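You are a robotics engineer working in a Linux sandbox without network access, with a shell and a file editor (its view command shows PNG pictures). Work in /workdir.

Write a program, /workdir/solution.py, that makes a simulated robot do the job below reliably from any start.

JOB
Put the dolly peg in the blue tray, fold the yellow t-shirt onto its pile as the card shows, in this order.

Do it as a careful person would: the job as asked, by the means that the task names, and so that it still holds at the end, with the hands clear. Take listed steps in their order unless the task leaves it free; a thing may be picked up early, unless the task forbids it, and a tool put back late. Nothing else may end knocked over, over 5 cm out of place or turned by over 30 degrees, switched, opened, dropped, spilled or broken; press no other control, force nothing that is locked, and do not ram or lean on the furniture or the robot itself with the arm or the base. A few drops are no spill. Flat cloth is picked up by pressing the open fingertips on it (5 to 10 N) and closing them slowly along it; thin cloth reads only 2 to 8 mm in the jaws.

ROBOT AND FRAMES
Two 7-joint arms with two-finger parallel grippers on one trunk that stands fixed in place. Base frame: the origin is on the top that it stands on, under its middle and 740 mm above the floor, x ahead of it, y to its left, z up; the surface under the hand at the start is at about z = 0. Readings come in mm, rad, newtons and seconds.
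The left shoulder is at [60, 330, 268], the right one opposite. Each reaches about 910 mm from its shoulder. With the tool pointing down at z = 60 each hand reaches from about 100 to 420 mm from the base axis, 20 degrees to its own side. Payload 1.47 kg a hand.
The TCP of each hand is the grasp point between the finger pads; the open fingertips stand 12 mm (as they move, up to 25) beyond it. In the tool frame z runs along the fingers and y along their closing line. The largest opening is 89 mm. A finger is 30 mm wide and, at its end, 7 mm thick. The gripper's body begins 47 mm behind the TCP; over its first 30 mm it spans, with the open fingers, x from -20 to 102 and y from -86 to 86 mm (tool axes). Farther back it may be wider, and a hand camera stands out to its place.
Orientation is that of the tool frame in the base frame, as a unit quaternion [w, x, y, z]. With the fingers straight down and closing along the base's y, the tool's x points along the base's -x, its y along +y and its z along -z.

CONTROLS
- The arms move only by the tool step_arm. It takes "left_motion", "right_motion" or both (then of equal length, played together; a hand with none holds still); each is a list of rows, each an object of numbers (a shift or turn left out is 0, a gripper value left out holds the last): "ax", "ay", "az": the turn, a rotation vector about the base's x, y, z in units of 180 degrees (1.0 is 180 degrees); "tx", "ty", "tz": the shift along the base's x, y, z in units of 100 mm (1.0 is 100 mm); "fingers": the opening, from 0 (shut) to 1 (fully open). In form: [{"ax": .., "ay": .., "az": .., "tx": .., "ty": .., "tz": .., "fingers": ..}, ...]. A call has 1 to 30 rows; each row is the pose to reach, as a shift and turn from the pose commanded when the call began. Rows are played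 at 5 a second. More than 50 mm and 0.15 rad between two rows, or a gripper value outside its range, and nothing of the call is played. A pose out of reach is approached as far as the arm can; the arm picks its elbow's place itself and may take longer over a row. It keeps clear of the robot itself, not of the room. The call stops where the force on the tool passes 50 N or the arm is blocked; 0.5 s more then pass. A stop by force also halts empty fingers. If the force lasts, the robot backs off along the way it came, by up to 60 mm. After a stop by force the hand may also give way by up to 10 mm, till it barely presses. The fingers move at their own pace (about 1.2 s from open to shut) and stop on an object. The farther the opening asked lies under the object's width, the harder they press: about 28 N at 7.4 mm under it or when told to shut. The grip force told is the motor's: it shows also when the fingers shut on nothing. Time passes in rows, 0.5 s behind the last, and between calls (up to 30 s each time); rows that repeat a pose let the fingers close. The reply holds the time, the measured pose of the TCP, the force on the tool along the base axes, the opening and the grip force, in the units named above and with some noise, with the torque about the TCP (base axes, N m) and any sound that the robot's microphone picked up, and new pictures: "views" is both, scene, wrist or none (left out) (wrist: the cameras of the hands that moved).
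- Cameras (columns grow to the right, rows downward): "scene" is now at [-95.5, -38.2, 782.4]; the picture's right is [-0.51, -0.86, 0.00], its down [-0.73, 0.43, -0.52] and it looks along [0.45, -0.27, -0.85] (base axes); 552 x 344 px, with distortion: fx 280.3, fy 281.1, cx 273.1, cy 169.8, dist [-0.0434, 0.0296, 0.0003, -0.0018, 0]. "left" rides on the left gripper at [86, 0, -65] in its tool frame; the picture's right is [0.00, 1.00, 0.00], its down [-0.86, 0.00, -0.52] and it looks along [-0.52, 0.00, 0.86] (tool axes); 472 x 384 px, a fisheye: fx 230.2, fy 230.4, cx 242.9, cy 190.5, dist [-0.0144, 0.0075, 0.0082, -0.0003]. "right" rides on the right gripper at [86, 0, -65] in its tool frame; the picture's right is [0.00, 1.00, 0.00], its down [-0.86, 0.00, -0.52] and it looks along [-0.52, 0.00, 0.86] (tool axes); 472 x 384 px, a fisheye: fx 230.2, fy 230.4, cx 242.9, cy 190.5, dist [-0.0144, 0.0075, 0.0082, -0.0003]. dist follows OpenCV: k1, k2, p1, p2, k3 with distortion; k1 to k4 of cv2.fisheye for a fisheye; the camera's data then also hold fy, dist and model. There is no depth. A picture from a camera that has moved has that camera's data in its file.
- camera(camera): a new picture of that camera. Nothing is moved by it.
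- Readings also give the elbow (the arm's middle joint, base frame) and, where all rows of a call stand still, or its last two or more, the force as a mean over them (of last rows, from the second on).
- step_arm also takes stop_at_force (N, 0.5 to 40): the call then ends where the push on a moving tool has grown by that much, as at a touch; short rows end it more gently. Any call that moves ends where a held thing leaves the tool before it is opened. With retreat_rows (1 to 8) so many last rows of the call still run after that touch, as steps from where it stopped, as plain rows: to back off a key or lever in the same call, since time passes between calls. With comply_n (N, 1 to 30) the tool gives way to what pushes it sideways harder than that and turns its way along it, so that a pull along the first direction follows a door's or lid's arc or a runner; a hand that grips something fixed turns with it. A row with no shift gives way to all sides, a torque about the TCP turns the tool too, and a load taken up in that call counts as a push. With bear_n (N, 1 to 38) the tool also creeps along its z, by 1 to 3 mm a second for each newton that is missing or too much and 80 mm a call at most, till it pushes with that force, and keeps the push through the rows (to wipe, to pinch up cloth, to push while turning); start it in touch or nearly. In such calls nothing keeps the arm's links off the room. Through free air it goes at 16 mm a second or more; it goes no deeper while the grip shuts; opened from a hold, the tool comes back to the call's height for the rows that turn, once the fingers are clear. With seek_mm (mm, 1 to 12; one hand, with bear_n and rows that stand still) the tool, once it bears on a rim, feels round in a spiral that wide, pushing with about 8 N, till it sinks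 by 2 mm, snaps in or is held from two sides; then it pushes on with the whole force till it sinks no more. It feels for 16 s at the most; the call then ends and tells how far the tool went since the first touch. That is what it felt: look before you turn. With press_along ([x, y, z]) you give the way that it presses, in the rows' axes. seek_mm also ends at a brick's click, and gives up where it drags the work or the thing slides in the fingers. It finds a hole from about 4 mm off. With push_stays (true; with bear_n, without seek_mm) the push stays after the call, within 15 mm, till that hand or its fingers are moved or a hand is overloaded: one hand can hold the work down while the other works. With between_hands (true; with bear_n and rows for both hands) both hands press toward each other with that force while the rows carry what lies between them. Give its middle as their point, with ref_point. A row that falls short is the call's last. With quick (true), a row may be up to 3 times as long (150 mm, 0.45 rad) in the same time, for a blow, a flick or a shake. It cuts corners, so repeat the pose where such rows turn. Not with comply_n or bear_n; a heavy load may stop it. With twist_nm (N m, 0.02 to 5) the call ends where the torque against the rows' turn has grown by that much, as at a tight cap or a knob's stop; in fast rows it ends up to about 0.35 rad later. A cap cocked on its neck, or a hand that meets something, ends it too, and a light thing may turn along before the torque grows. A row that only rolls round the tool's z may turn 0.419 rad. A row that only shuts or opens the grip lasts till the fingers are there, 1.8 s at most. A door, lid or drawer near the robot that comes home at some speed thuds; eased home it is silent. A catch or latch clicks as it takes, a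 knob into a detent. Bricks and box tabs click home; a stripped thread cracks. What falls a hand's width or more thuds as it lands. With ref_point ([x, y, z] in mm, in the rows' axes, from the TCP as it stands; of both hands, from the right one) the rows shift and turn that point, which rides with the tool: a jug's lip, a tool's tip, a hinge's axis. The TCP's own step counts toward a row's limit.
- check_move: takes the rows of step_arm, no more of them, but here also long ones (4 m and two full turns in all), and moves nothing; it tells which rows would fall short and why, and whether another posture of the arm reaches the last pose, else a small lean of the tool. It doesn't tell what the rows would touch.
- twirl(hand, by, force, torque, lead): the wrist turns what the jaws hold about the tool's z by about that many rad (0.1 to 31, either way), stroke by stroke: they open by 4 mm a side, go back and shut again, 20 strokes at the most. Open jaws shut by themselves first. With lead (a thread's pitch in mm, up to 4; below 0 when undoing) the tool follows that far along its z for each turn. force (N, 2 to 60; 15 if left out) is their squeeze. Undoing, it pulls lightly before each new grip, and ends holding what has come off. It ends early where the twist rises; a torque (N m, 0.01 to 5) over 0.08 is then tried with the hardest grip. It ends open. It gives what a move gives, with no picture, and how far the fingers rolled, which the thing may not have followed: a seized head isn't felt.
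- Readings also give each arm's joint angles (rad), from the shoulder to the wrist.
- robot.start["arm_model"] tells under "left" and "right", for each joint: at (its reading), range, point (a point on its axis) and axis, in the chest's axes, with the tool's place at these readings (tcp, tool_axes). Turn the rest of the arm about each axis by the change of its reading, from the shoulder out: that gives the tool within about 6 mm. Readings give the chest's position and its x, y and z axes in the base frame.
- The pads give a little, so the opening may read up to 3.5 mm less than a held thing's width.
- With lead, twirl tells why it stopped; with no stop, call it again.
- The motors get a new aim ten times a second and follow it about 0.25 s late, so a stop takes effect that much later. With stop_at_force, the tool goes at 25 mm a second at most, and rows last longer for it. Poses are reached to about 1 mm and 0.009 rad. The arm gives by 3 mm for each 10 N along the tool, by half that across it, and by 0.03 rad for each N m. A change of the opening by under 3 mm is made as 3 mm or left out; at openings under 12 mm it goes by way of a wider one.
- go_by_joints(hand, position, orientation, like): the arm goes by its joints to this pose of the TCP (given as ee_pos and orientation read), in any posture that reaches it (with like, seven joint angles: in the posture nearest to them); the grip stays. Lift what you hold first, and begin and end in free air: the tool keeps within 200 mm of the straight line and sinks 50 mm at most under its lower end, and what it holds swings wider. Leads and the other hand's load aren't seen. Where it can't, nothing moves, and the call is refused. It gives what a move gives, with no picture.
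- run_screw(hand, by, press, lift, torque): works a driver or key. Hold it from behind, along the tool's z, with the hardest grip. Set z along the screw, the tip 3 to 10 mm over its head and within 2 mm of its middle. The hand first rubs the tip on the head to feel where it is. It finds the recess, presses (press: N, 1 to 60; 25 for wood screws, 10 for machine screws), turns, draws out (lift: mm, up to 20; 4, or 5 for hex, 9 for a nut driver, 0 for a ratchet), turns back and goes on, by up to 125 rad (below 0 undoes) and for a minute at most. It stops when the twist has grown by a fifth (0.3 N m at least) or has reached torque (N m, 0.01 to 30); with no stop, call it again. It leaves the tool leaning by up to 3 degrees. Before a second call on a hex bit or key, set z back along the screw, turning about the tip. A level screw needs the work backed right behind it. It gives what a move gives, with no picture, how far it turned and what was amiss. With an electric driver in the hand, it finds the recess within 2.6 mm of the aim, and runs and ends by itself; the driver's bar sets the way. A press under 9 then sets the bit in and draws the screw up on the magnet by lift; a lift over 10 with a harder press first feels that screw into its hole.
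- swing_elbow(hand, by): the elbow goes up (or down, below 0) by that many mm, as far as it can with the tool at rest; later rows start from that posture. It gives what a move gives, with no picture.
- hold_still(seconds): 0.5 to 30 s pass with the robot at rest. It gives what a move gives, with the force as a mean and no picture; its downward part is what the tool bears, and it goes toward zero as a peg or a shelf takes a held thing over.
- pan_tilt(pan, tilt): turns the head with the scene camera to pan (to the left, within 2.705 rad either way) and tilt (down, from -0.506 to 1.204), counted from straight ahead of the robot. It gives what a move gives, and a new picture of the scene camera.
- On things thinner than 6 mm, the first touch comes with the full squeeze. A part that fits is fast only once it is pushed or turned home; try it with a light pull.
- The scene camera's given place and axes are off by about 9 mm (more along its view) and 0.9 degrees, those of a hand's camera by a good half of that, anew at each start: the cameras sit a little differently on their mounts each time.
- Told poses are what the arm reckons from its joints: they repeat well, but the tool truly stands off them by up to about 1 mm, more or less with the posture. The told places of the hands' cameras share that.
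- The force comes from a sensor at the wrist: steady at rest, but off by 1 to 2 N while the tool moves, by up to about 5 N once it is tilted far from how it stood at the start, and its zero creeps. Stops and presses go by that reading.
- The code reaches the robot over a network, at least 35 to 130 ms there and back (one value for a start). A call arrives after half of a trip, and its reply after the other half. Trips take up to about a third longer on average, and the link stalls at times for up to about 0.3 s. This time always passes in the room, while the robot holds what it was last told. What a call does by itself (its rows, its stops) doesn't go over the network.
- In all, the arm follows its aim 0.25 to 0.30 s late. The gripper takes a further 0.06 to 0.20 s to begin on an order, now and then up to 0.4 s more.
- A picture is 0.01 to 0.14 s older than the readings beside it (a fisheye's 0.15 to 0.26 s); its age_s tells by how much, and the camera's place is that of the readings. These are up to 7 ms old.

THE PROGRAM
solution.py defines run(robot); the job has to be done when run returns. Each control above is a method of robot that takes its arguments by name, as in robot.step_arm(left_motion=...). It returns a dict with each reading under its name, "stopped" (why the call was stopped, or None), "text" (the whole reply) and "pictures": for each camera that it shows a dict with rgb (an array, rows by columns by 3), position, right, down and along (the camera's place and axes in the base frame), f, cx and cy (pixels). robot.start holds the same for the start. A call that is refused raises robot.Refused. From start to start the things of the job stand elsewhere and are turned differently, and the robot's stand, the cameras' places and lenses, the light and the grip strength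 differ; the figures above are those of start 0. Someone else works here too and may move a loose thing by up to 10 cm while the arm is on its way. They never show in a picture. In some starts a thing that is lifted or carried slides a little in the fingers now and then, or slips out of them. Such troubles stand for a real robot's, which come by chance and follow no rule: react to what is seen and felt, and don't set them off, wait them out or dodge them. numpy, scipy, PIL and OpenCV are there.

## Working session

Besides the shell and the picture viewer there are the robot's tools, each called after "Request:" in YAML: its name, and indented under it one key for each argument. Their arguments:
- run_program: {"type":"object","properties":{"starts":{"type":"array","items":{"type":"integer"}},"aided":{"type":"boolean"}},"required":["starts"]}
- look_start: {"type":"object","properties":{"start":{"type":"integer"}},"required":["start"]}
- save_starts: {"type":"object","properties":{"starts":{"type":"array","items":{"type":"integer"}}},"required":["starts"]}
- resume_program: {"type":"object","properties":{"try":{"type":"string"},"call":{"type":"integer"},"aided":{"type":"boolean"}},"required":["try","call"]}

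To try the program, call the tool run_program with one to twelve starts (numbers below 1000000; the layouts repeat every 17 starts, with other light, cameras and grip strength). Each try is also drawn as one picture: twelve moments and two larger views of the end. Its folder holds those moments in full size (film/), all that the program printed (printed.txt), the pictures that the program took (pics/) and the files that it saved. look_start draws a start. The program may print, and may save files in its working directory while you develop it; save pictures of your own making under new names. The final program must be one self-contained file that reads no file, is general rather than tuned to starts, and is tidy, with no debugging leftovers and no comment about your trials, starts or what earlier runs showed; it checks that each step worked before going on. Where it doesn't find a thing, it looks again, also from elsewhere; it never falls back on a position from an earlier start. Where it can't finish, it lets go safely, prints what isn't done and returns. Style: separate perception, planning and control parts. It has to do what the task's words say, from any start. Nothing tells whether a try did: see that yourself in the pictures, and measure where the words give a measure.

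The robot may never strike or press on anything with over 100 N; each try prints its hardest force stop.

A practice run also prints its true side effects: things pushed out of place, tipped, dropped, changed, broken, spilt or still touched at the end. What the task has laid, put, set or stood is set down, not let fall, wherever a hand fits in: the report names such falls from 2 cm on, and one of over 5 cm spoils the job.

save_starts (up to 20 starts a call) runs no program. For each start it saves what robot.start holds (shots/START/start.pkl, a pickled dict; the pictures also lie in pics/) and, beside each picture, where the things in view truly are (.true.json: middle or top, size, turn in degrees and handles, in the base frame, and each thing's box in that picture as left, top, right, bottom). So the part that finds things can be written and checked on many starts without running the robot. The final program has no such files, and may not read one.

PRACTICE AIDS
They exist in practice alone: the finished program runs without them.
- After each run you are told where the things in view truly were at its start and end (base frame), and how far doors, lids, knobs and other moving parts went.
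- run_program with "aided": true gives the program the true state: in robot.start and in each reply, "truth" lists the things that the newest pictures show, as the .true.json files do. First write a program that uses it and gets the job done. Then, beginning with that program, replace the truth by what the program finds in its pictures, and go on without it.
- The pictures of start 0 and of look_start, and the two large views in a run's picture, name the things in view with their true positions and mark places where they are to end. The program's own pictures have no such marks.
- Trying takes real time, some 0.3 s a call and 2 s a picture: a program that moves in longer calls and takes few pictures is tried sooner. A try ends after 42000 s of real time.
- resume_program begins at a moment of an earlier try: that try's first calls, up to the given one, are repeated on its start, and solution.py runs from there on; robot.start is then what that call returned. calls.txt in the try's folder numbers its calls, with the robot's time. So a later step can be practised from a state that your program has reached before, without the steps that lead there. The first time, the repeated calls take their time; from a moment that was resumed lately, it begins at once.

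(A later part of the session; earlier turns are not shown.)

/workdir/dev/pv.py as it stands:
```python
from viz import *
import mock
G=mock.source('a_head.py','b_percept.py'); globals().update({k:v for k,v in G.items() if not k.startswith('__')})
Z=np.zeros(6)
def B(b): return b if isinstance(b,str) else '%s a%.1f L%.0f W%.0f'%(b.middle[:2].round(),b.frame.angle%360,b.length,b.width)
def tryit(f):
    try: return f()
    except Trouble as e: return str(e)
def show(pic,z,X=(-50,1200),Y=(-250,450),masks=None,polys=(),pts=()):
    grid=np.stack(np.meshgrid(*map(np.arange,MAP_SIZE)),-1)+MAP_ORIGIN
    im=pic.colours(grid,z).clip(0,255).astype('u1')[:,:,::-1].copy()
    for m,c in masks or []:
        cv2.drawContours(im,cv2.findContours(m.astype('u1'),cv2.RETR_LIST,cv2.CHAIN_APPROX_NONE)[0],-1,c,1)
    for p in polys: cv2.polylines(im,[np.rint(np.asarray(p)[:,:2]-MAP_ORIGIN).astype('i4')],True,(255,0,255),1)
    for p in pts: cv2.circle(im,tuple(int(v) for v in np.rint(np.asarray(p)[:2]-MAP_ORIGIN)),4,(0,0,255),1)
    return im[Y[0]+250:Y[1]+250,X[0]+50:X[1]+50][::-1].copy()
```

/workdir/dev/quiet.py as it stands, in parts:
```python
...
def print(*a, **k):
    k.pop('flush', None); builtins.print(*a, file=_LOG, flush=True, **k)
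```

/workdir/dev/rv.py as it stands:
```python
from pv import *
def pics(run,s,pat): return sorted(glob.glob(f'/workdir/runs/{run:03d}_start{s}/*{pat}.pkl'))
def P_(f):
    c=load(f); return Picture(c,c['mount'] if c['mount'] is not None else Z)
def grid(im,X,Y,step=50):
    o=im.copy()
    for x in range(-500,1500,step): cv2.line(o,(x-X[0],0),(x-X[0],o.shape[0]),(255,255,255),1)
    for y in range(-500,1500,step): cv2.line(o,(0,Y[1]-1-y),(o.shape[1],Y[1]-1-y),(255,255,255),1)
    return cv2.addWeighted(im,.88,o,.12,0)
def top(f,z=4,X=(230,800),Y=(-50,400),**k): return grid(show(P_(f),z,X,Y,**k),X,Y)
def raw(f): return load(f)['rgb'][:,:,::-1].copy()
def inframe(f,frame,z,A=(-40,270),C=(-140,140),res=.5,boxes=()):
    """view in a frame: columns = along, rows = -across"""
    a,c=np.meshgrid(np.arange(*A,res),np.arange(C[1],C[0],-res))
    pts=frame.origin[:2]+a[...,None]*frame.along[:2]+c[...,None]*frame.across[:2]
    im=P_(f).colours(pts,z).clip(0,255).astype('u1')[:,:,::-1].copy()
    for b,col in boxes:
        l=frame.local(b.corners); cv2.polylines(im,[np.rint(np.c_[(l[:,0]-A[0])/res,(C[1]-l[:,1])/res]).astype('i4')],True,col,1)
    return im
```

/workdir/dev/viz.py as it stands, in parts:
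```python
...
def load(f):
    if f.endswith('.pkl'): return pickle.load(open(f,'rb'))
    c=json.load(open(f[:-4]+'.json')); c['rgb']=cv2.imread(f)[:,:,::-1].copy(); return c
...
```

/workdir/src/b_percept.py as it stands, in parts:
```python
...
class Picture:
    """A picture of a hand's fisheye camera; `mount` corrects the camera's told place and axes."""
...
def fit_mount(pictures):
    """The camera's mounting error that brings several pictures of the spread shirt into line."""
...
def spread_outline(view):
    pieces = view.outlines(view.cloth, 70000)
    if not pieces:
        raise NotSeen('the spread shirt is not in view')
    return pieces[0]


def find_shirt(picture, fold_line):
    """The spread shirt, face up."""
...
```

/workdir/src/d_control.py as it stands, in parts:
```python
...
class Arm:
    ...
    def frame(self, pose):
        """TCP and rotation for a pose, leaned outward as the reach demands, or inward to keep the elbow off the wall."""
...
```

View /workdir/dev/m1.png

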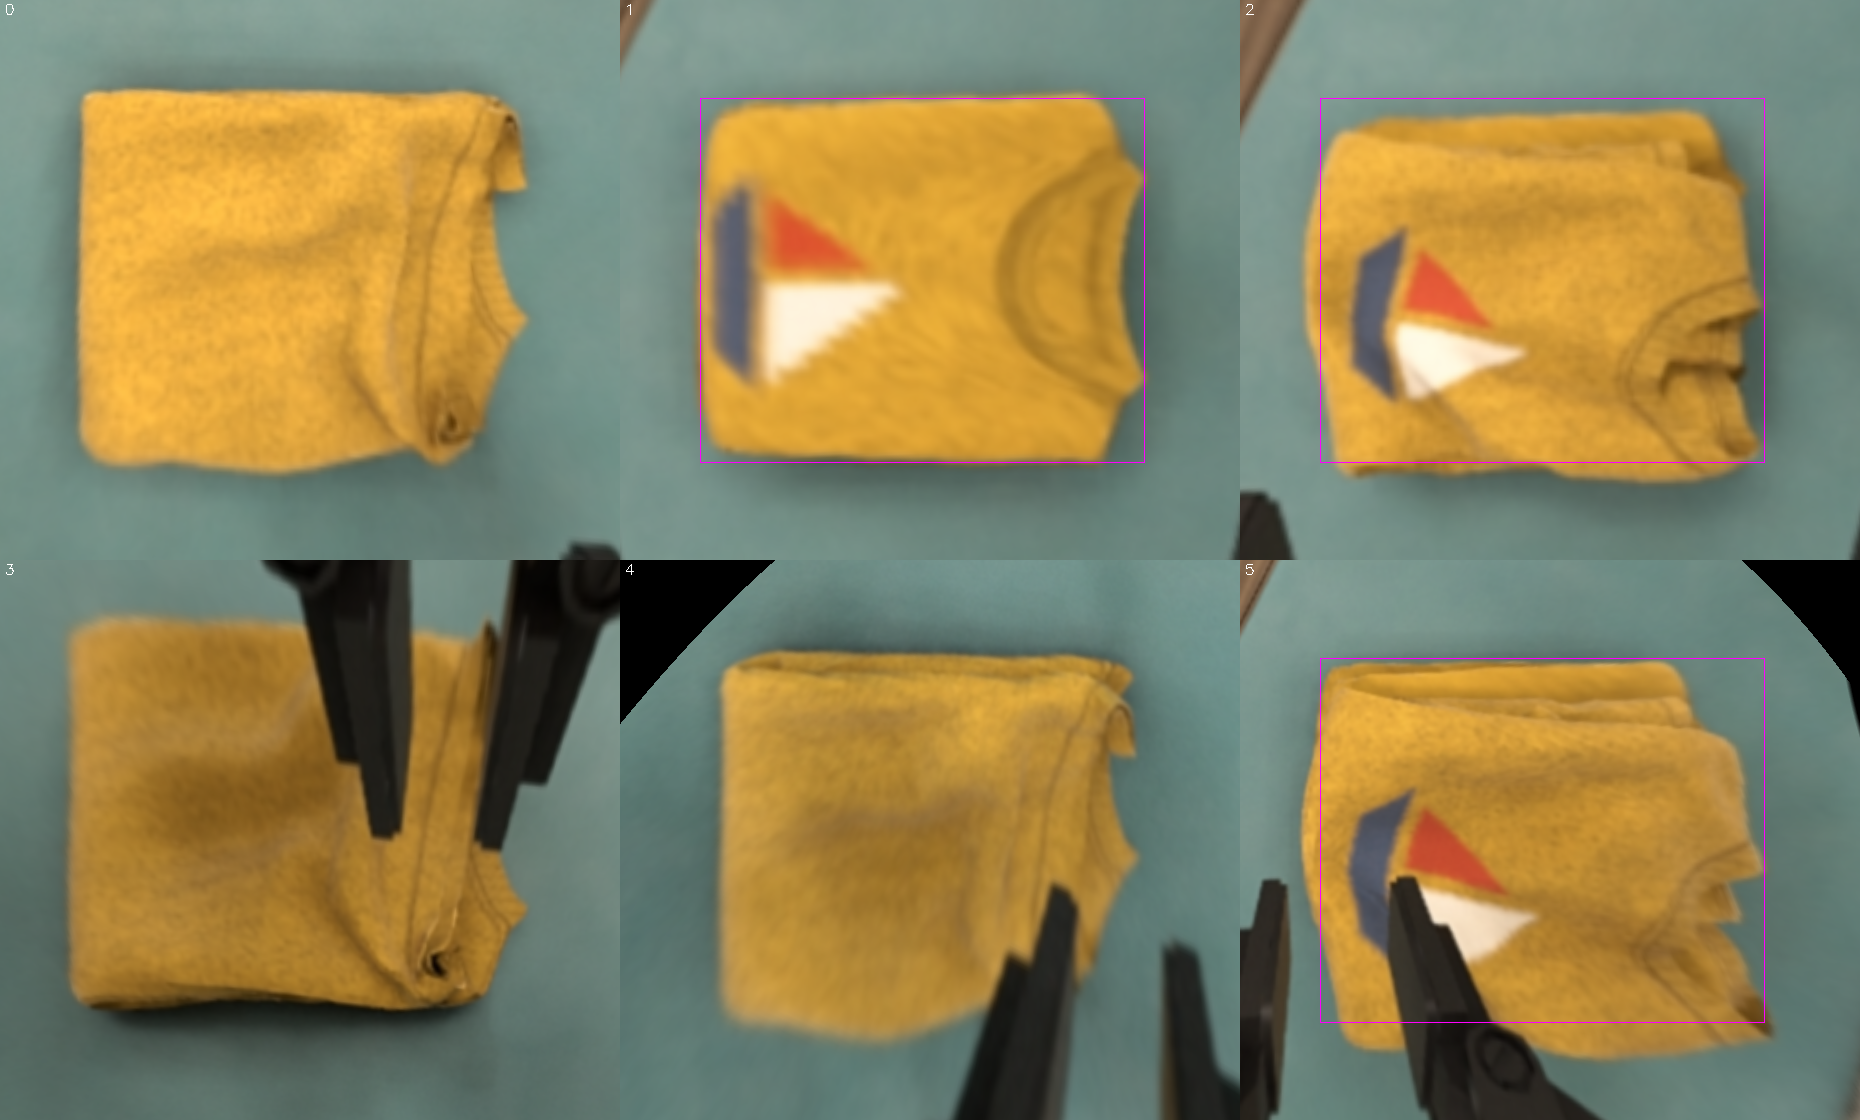

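```bash
cd /workdir/dev; for s in 0 2 3 7 9; do grep -m2 "pinched\|^key" ../runs/007_start$s/printed.txt | cut -c1-150;  grep -A1 -m1 "^v1" ../runs/007_start$s/printed.txt | tail -1; done; grep -n "def pinch" -A10 prim.py
cat > t.py <<'EOF'
from rv import *
for s in (0,1,2,3,4,5,6,7,8,9,12,13):
    fs=sorted(glob.glob(f'../runs/010_start{s}/*.pkl')); fs=[f for f in fs if 'scene' not in f][:13]
    ps=[Picture(load(f),Z) for f in fs]
    out=[]
    for sel in ([1,2,3],[1,2,3,9],[1,2,3,6,8,9]):
        try:
            m=fit_mount([ps[i] for i in sel]); x=find_shirt(Picture(ps[0].shot,m),90)
            out.append('%s a%.1f L%.0f'%(x.frame.origin[:2].round(1),x.frame.angle,x.length))
        except Trouble as e: out.append(str(e))
    print(s,' | '.join(out))
EOF
sed -i 's/view.outlines(view.cloth, 70000)/view.outlines(view.cloth, 30000)/' ../src/b_percept.py; python3 t.py
```

```text
pinched t=38.0 real=406  l [554 301  29] F[-2.1, -1.2, 7.4] w3.2 e[ 94 289 351] | r [541 -82  28] F[0.8, -0.5, 7.1] w4.8 e[ 290 -190  565]
key t=43.8 real=575  l [306 419 348] F[0.7, -1.1, 0.3] w3.2 e[-110  288  554] | r [681 399 354] F[-0.5, 1.3, 0.4] w4.0 e[404 -18 474]
   shirt [[292, 69, 15], [287, 225, 2], [626, 322, 1], [631, 151, 6], [717, 75, 2]] top 21.0 open 0.74
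pinched t=42.0 real=545  l [599 301  30] F[-1.7, -1.0, 6.9] w5.3 e[ 99 289 332] | r [589 -82  27] F[0.0, 0.4, 7.0] w5.0 e[ 326 -173  561]
key t=47.9 real=717  l [331 414 350] F[0.6, -1.1, 0.9] w2.0 e[-93 279 549] | r [707 398 354] F[-1.8, 0.0, -1.1] w4.3 e[415 -23 471]
   shirt [[327, 121, 5], [374, 289, 2], [659, 373, -10], [647, 207, 5], [752, 132, 2]] top 36.0 open 0.75
pinched t=34.7 real=386  l [554 301  28] F[-1.5, -1.3, 7.3] w5.6 e[ 94 288 352] | r [540 -82  27] F[0.5, 0.9, 6.9] w5.6 e[ 291 -190  565]
key t=40.1 real=512  l [306 418 348] F[0.9, -0.7, -0.2] w3.1 e[-110  287  554] | r [682 398 354] F[-0.8, 0.5, 0.3] w3.6 e[404 -18 473]
   shirt [[297, 74, 10], [283, 219, 2], [625, 322, 1], [631, 150, 6], [718, 74, 2]] top 21.0 open 0.74
pinched t=31.8 real=350  l [598 300  30] F[-1.0, -2.2, 6.6] w3.2 e[ 99 287 335] | r [589 -82  27] F[0.9, 0.3, 5.7] w3.6 e[278 -56 533]
key t=37.5 real=498  l [332 414 351] F[1.2, -1.2, 0.1] w3.2 e[-93 278 549] | r [707 397 356] F[-0.7, 0.4, 0.0] w3.6 e[366  26 451]
   shirt [[319, 97, 19], [308, 257, 2], [637, 367, -3], [654, 199, 7], [740, 124, 2]] top 25.0 open 0.74
16:def pinch(c, poses, w0, f=7):
17-    """poses: hand -> pose at the cloth; w0: hand -> opening mm"""
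18-    c.go(**{h: [(p[0] + UP * 45, p[1], w0[h] / 89), (p[0] + UP * 5,)] for h, p in poses.items()}, step=45, turn=.14)
19-    rows = {}
20-    for h in poses:
21-        g = [w0[h] / 89] * 5 + list(np.linspace(w0[h] / 89, 0, 7)[1:]) + [0] * 3
22-        rows[h] = [(c.pos[h] + np.array([0.3, 0.3, 0]) * (i % 2) * (i > 4), c.rot[h], x) for i, x in enumerate(g)]
23-    c.play(rows, bear_n=f, press_along=[0, 0, -1])
24-    st(c, 'pinched', poses)
25-def release(c, away, w=30):
26-    rows = {}
0 [450.3 315.6] a-89.6 L443 | [452.  318.2] a-90.3 L448 | [451.8 317.9] a-90.2 L448
1 [496.2 313.9] a-89.2 L444 | [497.9 314.9] a-89.8 L447 | [498. 315.] a-89.8 L447
2 [498.1 315.4] a-89.0 L444 | [501.1 316.9] a-89.9 L449 | [501.4 316. ] a-90.0 L447
3 [500.3 316.8] a-89.8 L447 | [501.4 317.9] a-90.1 L450 | [501.  317.1] a-89.9 L448
4 [496.8 315.3] a-89.2 L444 | [499.6 316. ] a-90.0 L447 | [499.7 316. ] a-90.1 L447
5 [496.3 314.9] a-88.9 L445 | [500. 315.] a-90.0 L447 | [500. 315.] a-90.0 L447
6 [497.4 314.8] a-88.7 L446 | [501.9 314.9] a-90.3 L448 | [502.4 314.7] a-90.4 L448
7 [446.7 313.8] a-88.9 L445 | [450.  315.9] a-90.0 L448 | [450.1 315.6] a-90.0 L448
8 [449.2 314.3] a-89.7 L444 | [450.3 316. ] a-90.1 L448 | [450.4 315.9] a-90.1 L447
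9 [496.  314.9] a-88.7 L446 | [500. 315.] a-90.0 L448 | [500. 315.] a-90.0 L448
12 [450.9 314. ] a-90.0 L446 | [452.1 315.2] a-90.4 L448 | [451.5 315. ] a-90.2 L448
13 [448.3 314.2] a-89.2 L446 | [450.9 315.4] a-90.1 L448 | [451.2 315.8] a-90.2 L449
```

```bash
cd /workdir; ls -la . src dev; cat src/a_head.py src/b_percept.py
```

```text
.:
total 84
drwxr-xr-x  9 agent agent  4096 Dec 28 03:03 .
drwxr-xr-x 22 root  root   4096 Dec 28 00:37 ..
drwxr-xr-x  2 agent agent  4096 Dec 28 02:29 __pycache__
drwxr-xr-x  2 agent agent  4096 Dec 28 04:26 dev
drwxr-xr-x  2 agent agent  4096 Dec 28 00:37 pics
drwxr-xr-x 52 agent agent  4096 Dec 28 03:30 runs
drwxr-xr-x 19 agent agent  4096 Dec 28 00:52 shots
-rw-r--r--  1 agent agent 45797 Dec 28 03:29 solution.py
drwxr-xr-x  2 agent agent  4096 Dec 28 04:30 src
drwxr-xr-x  3 agent agent  4096 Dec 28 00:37 start0

dev:
total 3764
drwxr-xr-x 2 agent agent    4096 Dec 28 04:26 .
drwxr-xr-x 9 agent agent    4096 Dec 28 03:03 ..
-rw-r--r-- 1 agent agent    3933 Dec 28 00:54 base.py
-rw-r--r-- 1 agent agent    1005 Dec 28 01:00 cam.py
-rw-r--r-- 1 agent agent    3479 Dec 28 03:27 dbg.py
-rw-r--r-- 1 agent agent    1754 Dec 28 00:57 e1.py
-rw-r--r-- 1 agent agent    1242 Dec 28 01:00 e2.py
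-rw-r--r-- 1 agent agent    2115 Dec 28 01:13 e3.py
-rw-r--r-- 1 agent agent    5819 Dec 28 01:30 e4.py
-rw-r--r-- 1 agent agent    5067 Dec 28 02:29 e5.py
-rw-r--r-- 1 agent agent    2135 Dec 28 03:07 e6.py
-rw-r--r-- 1 agent agent     602 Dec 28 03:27 e7.py
-rw-r--r-- 1 agent agent     592 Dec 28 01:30 ids.py
-rw-r--r-- 1 agent agent    1882 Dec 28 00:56 kin.py
-rw-r--r-- 1 agent agent     312 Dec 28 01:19 load.txt
-rw-r--r-- 1 agent agent 1638432 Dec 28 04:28 m1.png
-rw-r--r-- 1 agent agent 2081454 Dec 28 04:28 m2.png
-rw-r--r-- 1 agent agent    2289 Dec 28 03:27 mj.py
-rwxr-xr-x 1 agent agent     145 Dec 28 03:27 mk.sh
-rw-r--r-- 1 agent agent    4846 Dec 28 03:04 mock.py
-rw-r--r-- 1 agent agent     795 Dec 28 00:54 mont.py
-rw-r--r-- 1 agent agent     503 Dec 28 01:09 pics.py
-rw-r--r-- 1 agent agent    3070 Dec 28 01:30 prim.py
-rw-r--r-- 1 agent agent     985 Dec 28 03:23 pv.py
-rw-r--r-- 1 agent agent     137 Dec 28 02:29 quiet.py
-rw-r--r-- 1 agent agent    1121 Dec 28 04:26 rv.py
-rw-r--r-- 1 agent agent     527 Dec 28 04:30 t.py
-rw-r--r-- 1 agent agent    1763 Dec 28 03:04 t2.py
-rw-r--r-- 1 agent agent    2982 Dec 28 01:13 tb.py
-rw-r--r-- 1 agent agent    1794 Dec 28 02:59 viz.py

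src:
total 60
drwxr-xr-x 2 agent agent  4096 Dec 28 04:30 .
drwxr-xr-x 9 agent agent  4096 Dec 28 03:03 ..
-rw-r--r-- 1 agent agent  3528 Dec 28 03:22 a_head.py
-rw-r--r-- 1 agent agent 13236 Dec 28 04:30 b_percept.py
-rw-r--r-- 1 agent agent  8553 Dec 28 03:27 c_plan.py
-rw-r--r-- 1 agent agent  8516 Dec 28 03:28 d_control.py
-rw-r--r-- 1 agent agent  7291 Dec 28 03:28 e_job.py
"""Put the dolly peg in the blue tray, then fold the yellow t-shirt onto its pile.

All places are in the bench frame (mm): x runs along the bench from the tray toward the pile,
y toward the bench's free edge, z up from its top. Angles are in degrees about z.
"""
import math
from dataclasses import dataclass, replace

import cv2
import numpy as np
from scipy.ndimage import gaussian_filter1d
from scipy.optimize import least_squares
from scipy.spatial import cKDTree
from scipy.spatial.transform import Rotation

BENCH = Rotation.from_euler('z', -45, degrees=True)   # turns bench axes into base axes
UP = np.array([0.0, 0.0, 1.0])
HANDS = ('left', 'right')


class Trouble(Exception):
    """A step could not be done."""


class NotSeen(Trouble):
    """A thing could not be made out in a picture."""


def heading(angle):
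    return np.array([math.cos(math.radians(angle)), math.sin(math.radians(angle)), 0.0])


def bearing(vector):
    return math.degrees(math.atan2(vector[1], vector[0]))


def nearest_turn(angle, near, period=360):
    """The angle, plus whole periods, that is closest to `near`."""
    return near + (angle - near + period / 2) % period - period / 2


def to_bench(vector):
    return BENCH.inv().apply(np.asarray(vector, float))


def tool_frame(reading, hand):
    """Place and rotation of a hand's TCP in the bench frame."""
    w, x, y, z = reading[hand + '_orientation']
    return to_bench(reading[hand + '_ee_pos']), BENCH.inv() * Rotation.from_quat([x, y, z, w])


@dataclass(frozen=True)
class Frame:
    """Axes on the bench top: `along` at the given angle, `across` to the left of it."""
    origin: np.ndarray
    angle: float

    @property
    def along(self):
        return heading(self.angle)

    @property
    def across(self):
        return heading(self.angle + 90)

    def point(self, along, across=0.0, z=0.0):
        return self.origin * [1, 1, 0] + along * self.along + across * self.across + z * UP

    def local(self, points):
        """(along, across) coordinates of bench points."""
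        offset = np.asarray(points)[..., :2] - self.origin[:2]
        return np.stack([offset @ self.along[:2], offset @ self.across[:2]], -1)


@dataclass(frozen=True)
class Box:
    """A rectangular thing. Its frame stands in the middle of one short edge and points along it."""
    frame: Frame
    length: float
    width: float
    top: float = 0.0

    @property
    def middle(self):
        return self.frame.point(self.length / 2)

    @property
    def corners(self):
        return np.array([self.frame.point(along * self.length, across * self.width)
                         for along, across in ((0, -0.5), (1, -0.5), (1, 0.5), (0, 0.5))])

    def distance(self, points):
        """How far bench points lie outside the rectangle (below 0: inside)."""
        excess = np.abs(self.frame.local(points) - [self.length / 2, 0]) - [self.length / 2, self.width / 2]
        return np.linalg.norm(np.maximum(excess, 0), axis=-1) + np.minimum(excess.max(-1), 0)


@dataclass(frozen=True)
class Shirt:
    """The spread shirt. Its frame stands in the middle of the hem and points to the collar."""
    frame: Frame
    length: float
    width: float
    shoulder: float      # how far from the hem the shoulder lies, at the line where the side is folded


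@dataclass(frozen=True)
class HalfFolded:
    """The shirt with one side folded in. Its frame stands at the hem end of that fold and runs along it."""
    frame: Frame
    hem_corner: np.ndarray
    sleeve_tip: np.ndarray


# ================================================================ perception

MAP_ORIGIN = np.array([-50.0, -250.0])    # the top views cover the bench at 1 mm to a pixel
MAP_SIZE = (1250, 700)
MOUNT_ERROR = np.array([5, 5, 5, 0.01, 0.01, 0.01])    # how far a camera may sit off its told place (mm, rad)
CLOTH_TOP = 2.0


def disc(radius):
    return cv2.getStructuringElement(cv2.MORPH_ELLIPSE, (2 * radius + 1,) * 2)


def grown(mask, by):
    return cv2.dilate(mask.astype(np.uint8), disc(by)) > 0


def opened(mask, by):
    return cv2.morphologyEx(mask.astype(np.uint8), cv2.MORPH_OPEN, disc(by)) > 0


def closed(mask, by):
    return cv2.morphologyEx(mask.astype(np.uint8), cv2.MORPH_CLOSE, disc(by)) > 0


def area(outline):
    return cv2.contourArea(outline.astype(np.float32))


def centre_of(outline):
    moments = cv2.moments(outline.astype(np.float32))
    return np.array([moments['m10'], moments['m01'], 0]) / moments['m00']


def normals_of(outline):
    tangents = np.roll(outline, -4, 0) - np.roll(outline, 4, 0)
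    return tangents[:, ::-1] * [-1, 1] / (np.linalg.norm(tangents, axis=1, keepdims=True) + 1e-9)


class Picture:
    """A picture of a hand's fisheye camera; `mount` corrects the camera's told place and axes."""

    def __init__(self, shot, mount):
        self.shot = shot
        told = to_bench([shot['right'], shot['down'], shot['along']])
        self.position = to_bench(shot['position']) + mount[:3] @ told
        self.axes = Rotation.from_rotvec(mount[3:]).as_matrix() @ told

    def rays(self, points, z):
        """Directions, in the camera's axes, to these points at the height z."""
        return (np.insert(points[..., :2], 2, z, axis=-1) - self.position) @ self.axes.T

    def ground(self, rays, z):
        """Where rays meet the height z."""
        ways = rays @ self.axes
        return self.position[:2] + ways[..., :2] * (z - self.position[2]) / ways[..., 2:]

    def colours(self, points, z):
        """Colours of the points at the height z; black where they are out of view."""
        rays, shot = self.rays(points, z), self.shot
        off_axis = np.hypot(rays[..., 0], rays[..., 1]) + 1e-9
        angle = np.arctan2(off_axis, rays[..., 2])
        scale = angle * np.polyval([*shot['dist'][::-1], 1], angle ** 2) / off_axis
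        columns = np.where(angle < 1.02, shot['f'] * rays[..., 0] * scale + shot['cx'], -9)
        rows = shot['fy'] * rays[..., 1] * scale + shot['cy']
        smooth = cv2.GaussianBlur(shot['rgb'].astype(np.float32), (0, 0), 0.6)
        return cv2.remap(smooth, columns.astype(np.float32), rows.astype(np.float32), cv2.INTER_LINEAR)


class TopView:
    """A picture laid out on the plane at the height z, and sorted by colour."""

    def __init__(self, picture, z):
        self.picture, self.z = picture, z
        grid = np.stack(np.meshgrid(*map(np.arange, MAP_SIZE)), -1) + MAP_ORIGIN
        colours = picture.colours(grid, z) + 1
        red, green, blue = colours.transpose(2, 0, 1)
        teal = (green > 1.12 * red) & (blue > 0.85 * green) & (blue < 1.1 * green) & (green > 50)
        if teal.sum() < 3000:
            raise NotSeen('the bench is not in view')
        bench = np.median(colours[teal], axis=0)
        red, green, blue = (colours / bench).transpose(2, 0, 1)
        self.lit = colours.max(-1) > 0.42 * bench[1]
        self.yellowness = (green - blue) / (green + blue) * self.lit
        self.warmth = (red - green) / (red + green) * self.lit
        self.bench = self.lit & (np.abs(self.yellowness) < 0.07) & (np.abs(self.warmth) < 0.06)
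        self.yellow = opened((self.yellowness > 0.3) & (self.warmth > 0.1), 3)
        self.cloth = grown(self.yellow, 5) & (self.yellowness > 0.16)

    @staticmethod
    def outlines(mask, least):
        """Outlines of the mask's patches with at least this area, the largest first."""
        contours = cv2.findContours(mask.astype(np.uint8), cv2.RETR_EXTERNAL, cv2.CHAIN_APPROX_NONE)[0]
        return [gaussian_filter1d(contour[:, 0] + MAP_ORIGIN, 1.5, axis=0, mode='wrap')
                for contour in sorted(contours, key=cv2.contourArea, reverse=True) if cv2.contourArea(contour) >= least]

    @staticmethod
    def region(outline):
        mask = np.zeros(MAP_SIZE[::-1], np.uint8)
        return cv2.fillPoly(mask, [np.rint(outline[:, :2] - MAP_ORIGIN).astype(np.int32)], 1) > 0

    @staticmethod
    def at(mask, points):
        cells = np.clip(np.rint(points[..., :2] - MAP_ORIGIN).astype(int), 0, np.array(MAP_SIZE) - 1)
        return mask[cells[..., 1], cells[..., 0]]

    def hull(self, points):
        """The convex outline round these points."""
        return self.outlines(self.region(cv2.convexHull(points[:, :2].astype(np.float32))[:, 0]), 0)[0]

    def hidden_by(self, box):
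        """The part of the view that a box covers."""
        lid = self.picture.ground(self.picture.rays(box.corners, box.top), self.z)
        return grown(self.region(self.hull(np.vstack([lid, box.corners[:, :2]]))), 8)

    def cloth_near(self, place, least, pile=None):
        """Outline of the piece of yellow cloth that is nearest to a place."""
        mask = self.cloth if pile is None else opened(self.cloth & ~self.hidden_by(pile), 3)
        pieces = self.outlines(mask, least)
        if not pieces:
            raise NotSeen('no yellow cloth is in view')
        return min(pieces, key=lambda piece: np.linalg.norm((centre_of(piece) - place)[:2]))

    def free_edges(self, outline):
        """Which of an outline's points border on something that is seen, so that they are true edges."""
        return self.at(self.lit, outline + 9 * normals_of(outline))

    def whole(self, outline, name):
        if self.free_edges(outline).mean() < 0.95:
            raise NotSeen(f'the {name} is partly hidden')
        return outline

    def print_in(self, outline):
        """Middle of the print on a piece of cloth, or None if it shows none."""
        inside = ~grown(~self.region(outline), 6)
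        rows, columns = np.nonzero(opened(inside & self.lit & ~self.bench & (self.yellowness < 0.12), 4))
        return np.array([*(MAP_ORIGIN + [columns.mean(), rows.mean()]), 0]) if len(rows) > 800 else None


def fit_mount(pictures):
    """The camera's mounting error that brings several pictures of the spread shirt into line."""
    rays = []
    for picture in pictures:
        view = TopView(picture, CLOTH_TOP)
        outline = spread_outline(view)
        rays.append(picture.rays(outline[view.at(view.bench, outline + 9 * normals_of(outline))], CLOTH_TOP))

    def misfit(scaled):
        first, *others = [Picture(picture.shot, scaled * MOUNT_ERROR).ground(seen, CLOTH_TOP)
                          for picture, seen in zip(pictures, rays)]
        points = np.vstack(others)[::3]
        nearest = cKDTree(first).query(points)[1]
        gaps = np.sum((points - first[nearest]) * normals_of(first)[nearest], axis=1)
        return np.r_[np.arcsinh(gaps) / 3, scaled]

    return least_squares(misfit, np.zeros(6), max_nfev=40).x * MOUNT_ERROR


def height_of(pictures, points, z):
    """The true height of a spot that two pictures show at these points of the plane z."""
    gaps = [np.subtract(*[picture.ground(picture.rays(point, z), level) for picture, point in zip(pictures, points)])
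            for level in (z, z + 1)]
    slope = gaps[1] - gaps[0]
    return z - gaps[0] @ slope / (slope @ slope)


def fit_edge(along, across):
    """Offset and slope of the straight line through most of these points."""
    if len(along) < 25:
        raise NotSeen('an edge of the cloth is missing')
    return least_squares(lambda line: line[0] + line[1] * along - across, [np.median(across), 0], loss='soft_l1').x


def side_line(frame, outline, side, start, end):
    """The outline's left (1) or right (-1) edge between two stations, as offset and slope in the frame."""
    along, across = frame.local(outline).T
    chosen = (along > start) & (along < end) & (side * normals_of(outline) @ frame.across[:2] > 0.7)
    return fit_edge(along[chosen], across[chosen])


def end_station(frame, outline, side, low, high):
    """Where the outline's front (1) or rear (-1) end lies, between two offsets across the frame."""
    along, across = frame.local(outline).T
    chosen = (across > low) & (across < high) & (side * normals_of(outline) @ frame.along[:2] > 0.5)
    if chosen.sum() < 5:
        raise NotSeen('an end of the cloth is missing')
    return float(np.median(along[chosen]))


def fit_box(outline, angle, top=0.0, straight=(0.1, 0.85)):
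    """The rectangle that fits an outline which points roughly at this angle; its sides are straight in the given part."""
    frame = Frame(centre_of(outline), angle)
    for _ in range(3):
        along = frame.local(outline)[:, 0]
        stations = along.min() + np.ptp(along) * np.array(straight)
        left, right = (side_line(frame, outline, side, *stations) for side in (1, -1))
        width = left[0] - right[0] + (left[1] - right[1]) * stations.mean()
        frame = Frame(frame.point(0, (left[0] + right[0]) / 2), frame.angle + math.degrees((left[1] + right[1]) / 2))
    rear = end_station(frame, outline, -1, -0.4 * width, 0.4 * width)
    return Box(Frame(frame.point(rear), frame.angle), frame.local(outline)[:, 0].max() - rear, width, top)


def enclosing_box(outline, top):
    (x, y), sides, angle = cv2.minAreaRect(outline.astype(np.float32))
    angle += 90 * (sides[1] > sides[0])
    return Box(Frame(np.array([x, y, 0]) - max(sides) / 2 * heading(angle), angle), max(sides), min(sides), top)


def find_tray(picture):
    view = TopView(picture, 22)
    for outline in view.outlines(opened(closed((view.yellowness < -0.11) & (view.warmth < 0.03), 4), 5), 7000):
        tray = enclosing_box(outline, 30)
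        if 120 < tray.length < 200 and 80 < tray.width < 140:
            return tray
    raise NotSeen('the blue tray is not in view')


def find_peg(picture, z=8.0):
    """The one patch of bare wood that has the size of a dolly peg."""
    view = TopView(picture, z)
    wood = opened(closed((view.warmth > 0.12) & ~view.cloth, 3), 3)
    pegs = [enclosing_box(outline, z + 8) for outline in view.outlines(wood, 700)]
    pegs = [peg for peg in pegs if 80 < peg.length < 120 and 9 < peg.width < 33]
    if not pegs:
        raise NotSeen('the dolly peg is not in view')
    return min(pegs, key=lambda peg: abs(peg.length - 100) + abs(peg.width - 16))


def spread_outline(view):
    pieces = view.outlines(view.cloth, 30000)
    if not pieces:
        raise NotSeen('the spread shirt is not in view')
    return pieces[0]


def find_shirt(picture, fold_line):
    """The spread shirt, face up."""
    view = TopView(picture, CLOTH_TOP)
    outline = view.whole(spread_outline(view), 'shirt')
    mark = view.print_in(outline)
    if mark is None:
        raise NotSeen('the shirt shows no print')
    body = fit_box(outline, bearing(mark - centre_of(outline)), straight=(0.05, 0.5))
    return Shirt(body.frame, body.length, body.width, end_station(body.frame, outline, 1, fold_line, fold_line + 24))


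def find_printed(picture, z, near=None):
    """A folded shirt that lies collar side up at the height z, and the middle of its print."""
    view = TopView(picture, z)
    hulls = [hull for hull in map(view.hull, view.outlines(view.cloth, 15000)) if area(hull) < 70000]
    pieces = [(piece, mark) for piece, mark in zip(hulls, map(view.print_in, hulls)) if mark is not None]
    if not pieces:
        raise NotSeen('the pile is not in view')
    piece, mark = pieces[0] if near is None else min(pieces, key=lambda found: np.linalg.norm(found[1] - near))
    return fit_box(piece, bearing(centre_of(piece) - mark), z), mark


def find_half_folded(picture, expected, pile):
    """The shirt, face down with one side folded in, where it lies about as the box `expected`."""
    view = TopView(picture, CLOTH_TOP + 2)
    outline = view.whole(view.cloth_near(expected.middle, 50000, pile), 'shirt')
    offset, slope = side_line(expected.frame, outline, -1, 40, expected.length - 70)
    frame = Frame(expected.frame.point(0, offset), expected.frame.angle + math.degrees(slope))
    along, across = frame.local(outline).T
    hem = end_station(frame, outline, -1, 20, expected.width)
    offset, slope = side_line(frame, outline, 1, hem + 15, hem + 120)
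    far = offset + slope * hem
    corner = frame.point(end_station(frame, outline, -1, far - 50, far - 10), far)
    tip = np.argmax(across)
    return HalfFolded(Frame(frame.point(hem), frame.angle), corner, frame.point(along[tip], across[tip]))


def find_folded(picture, expected, pile):
    """The shirt, folded to a rectangle that lies about as the box `expected`."""
    view = TopView(picture, expected.top)
    outline = view.whole(view.cloth_near(expected.middle, 20000, pile), 'shirt')
    return fit_box(view.hull(outline) if expected.length < 300 else outline, expected.frame.angle, expected.top)


def find_collar(picture, strip, pile):
    """How far along the strip its collar end reaches."""
    view = TopView(picture, strip.top)
    along, across = strip.frame.local(view.cloth_near(strip.middle, 5000, pile)).T
    return float(along[np.abs(across) < strip.width / 2].max())
```

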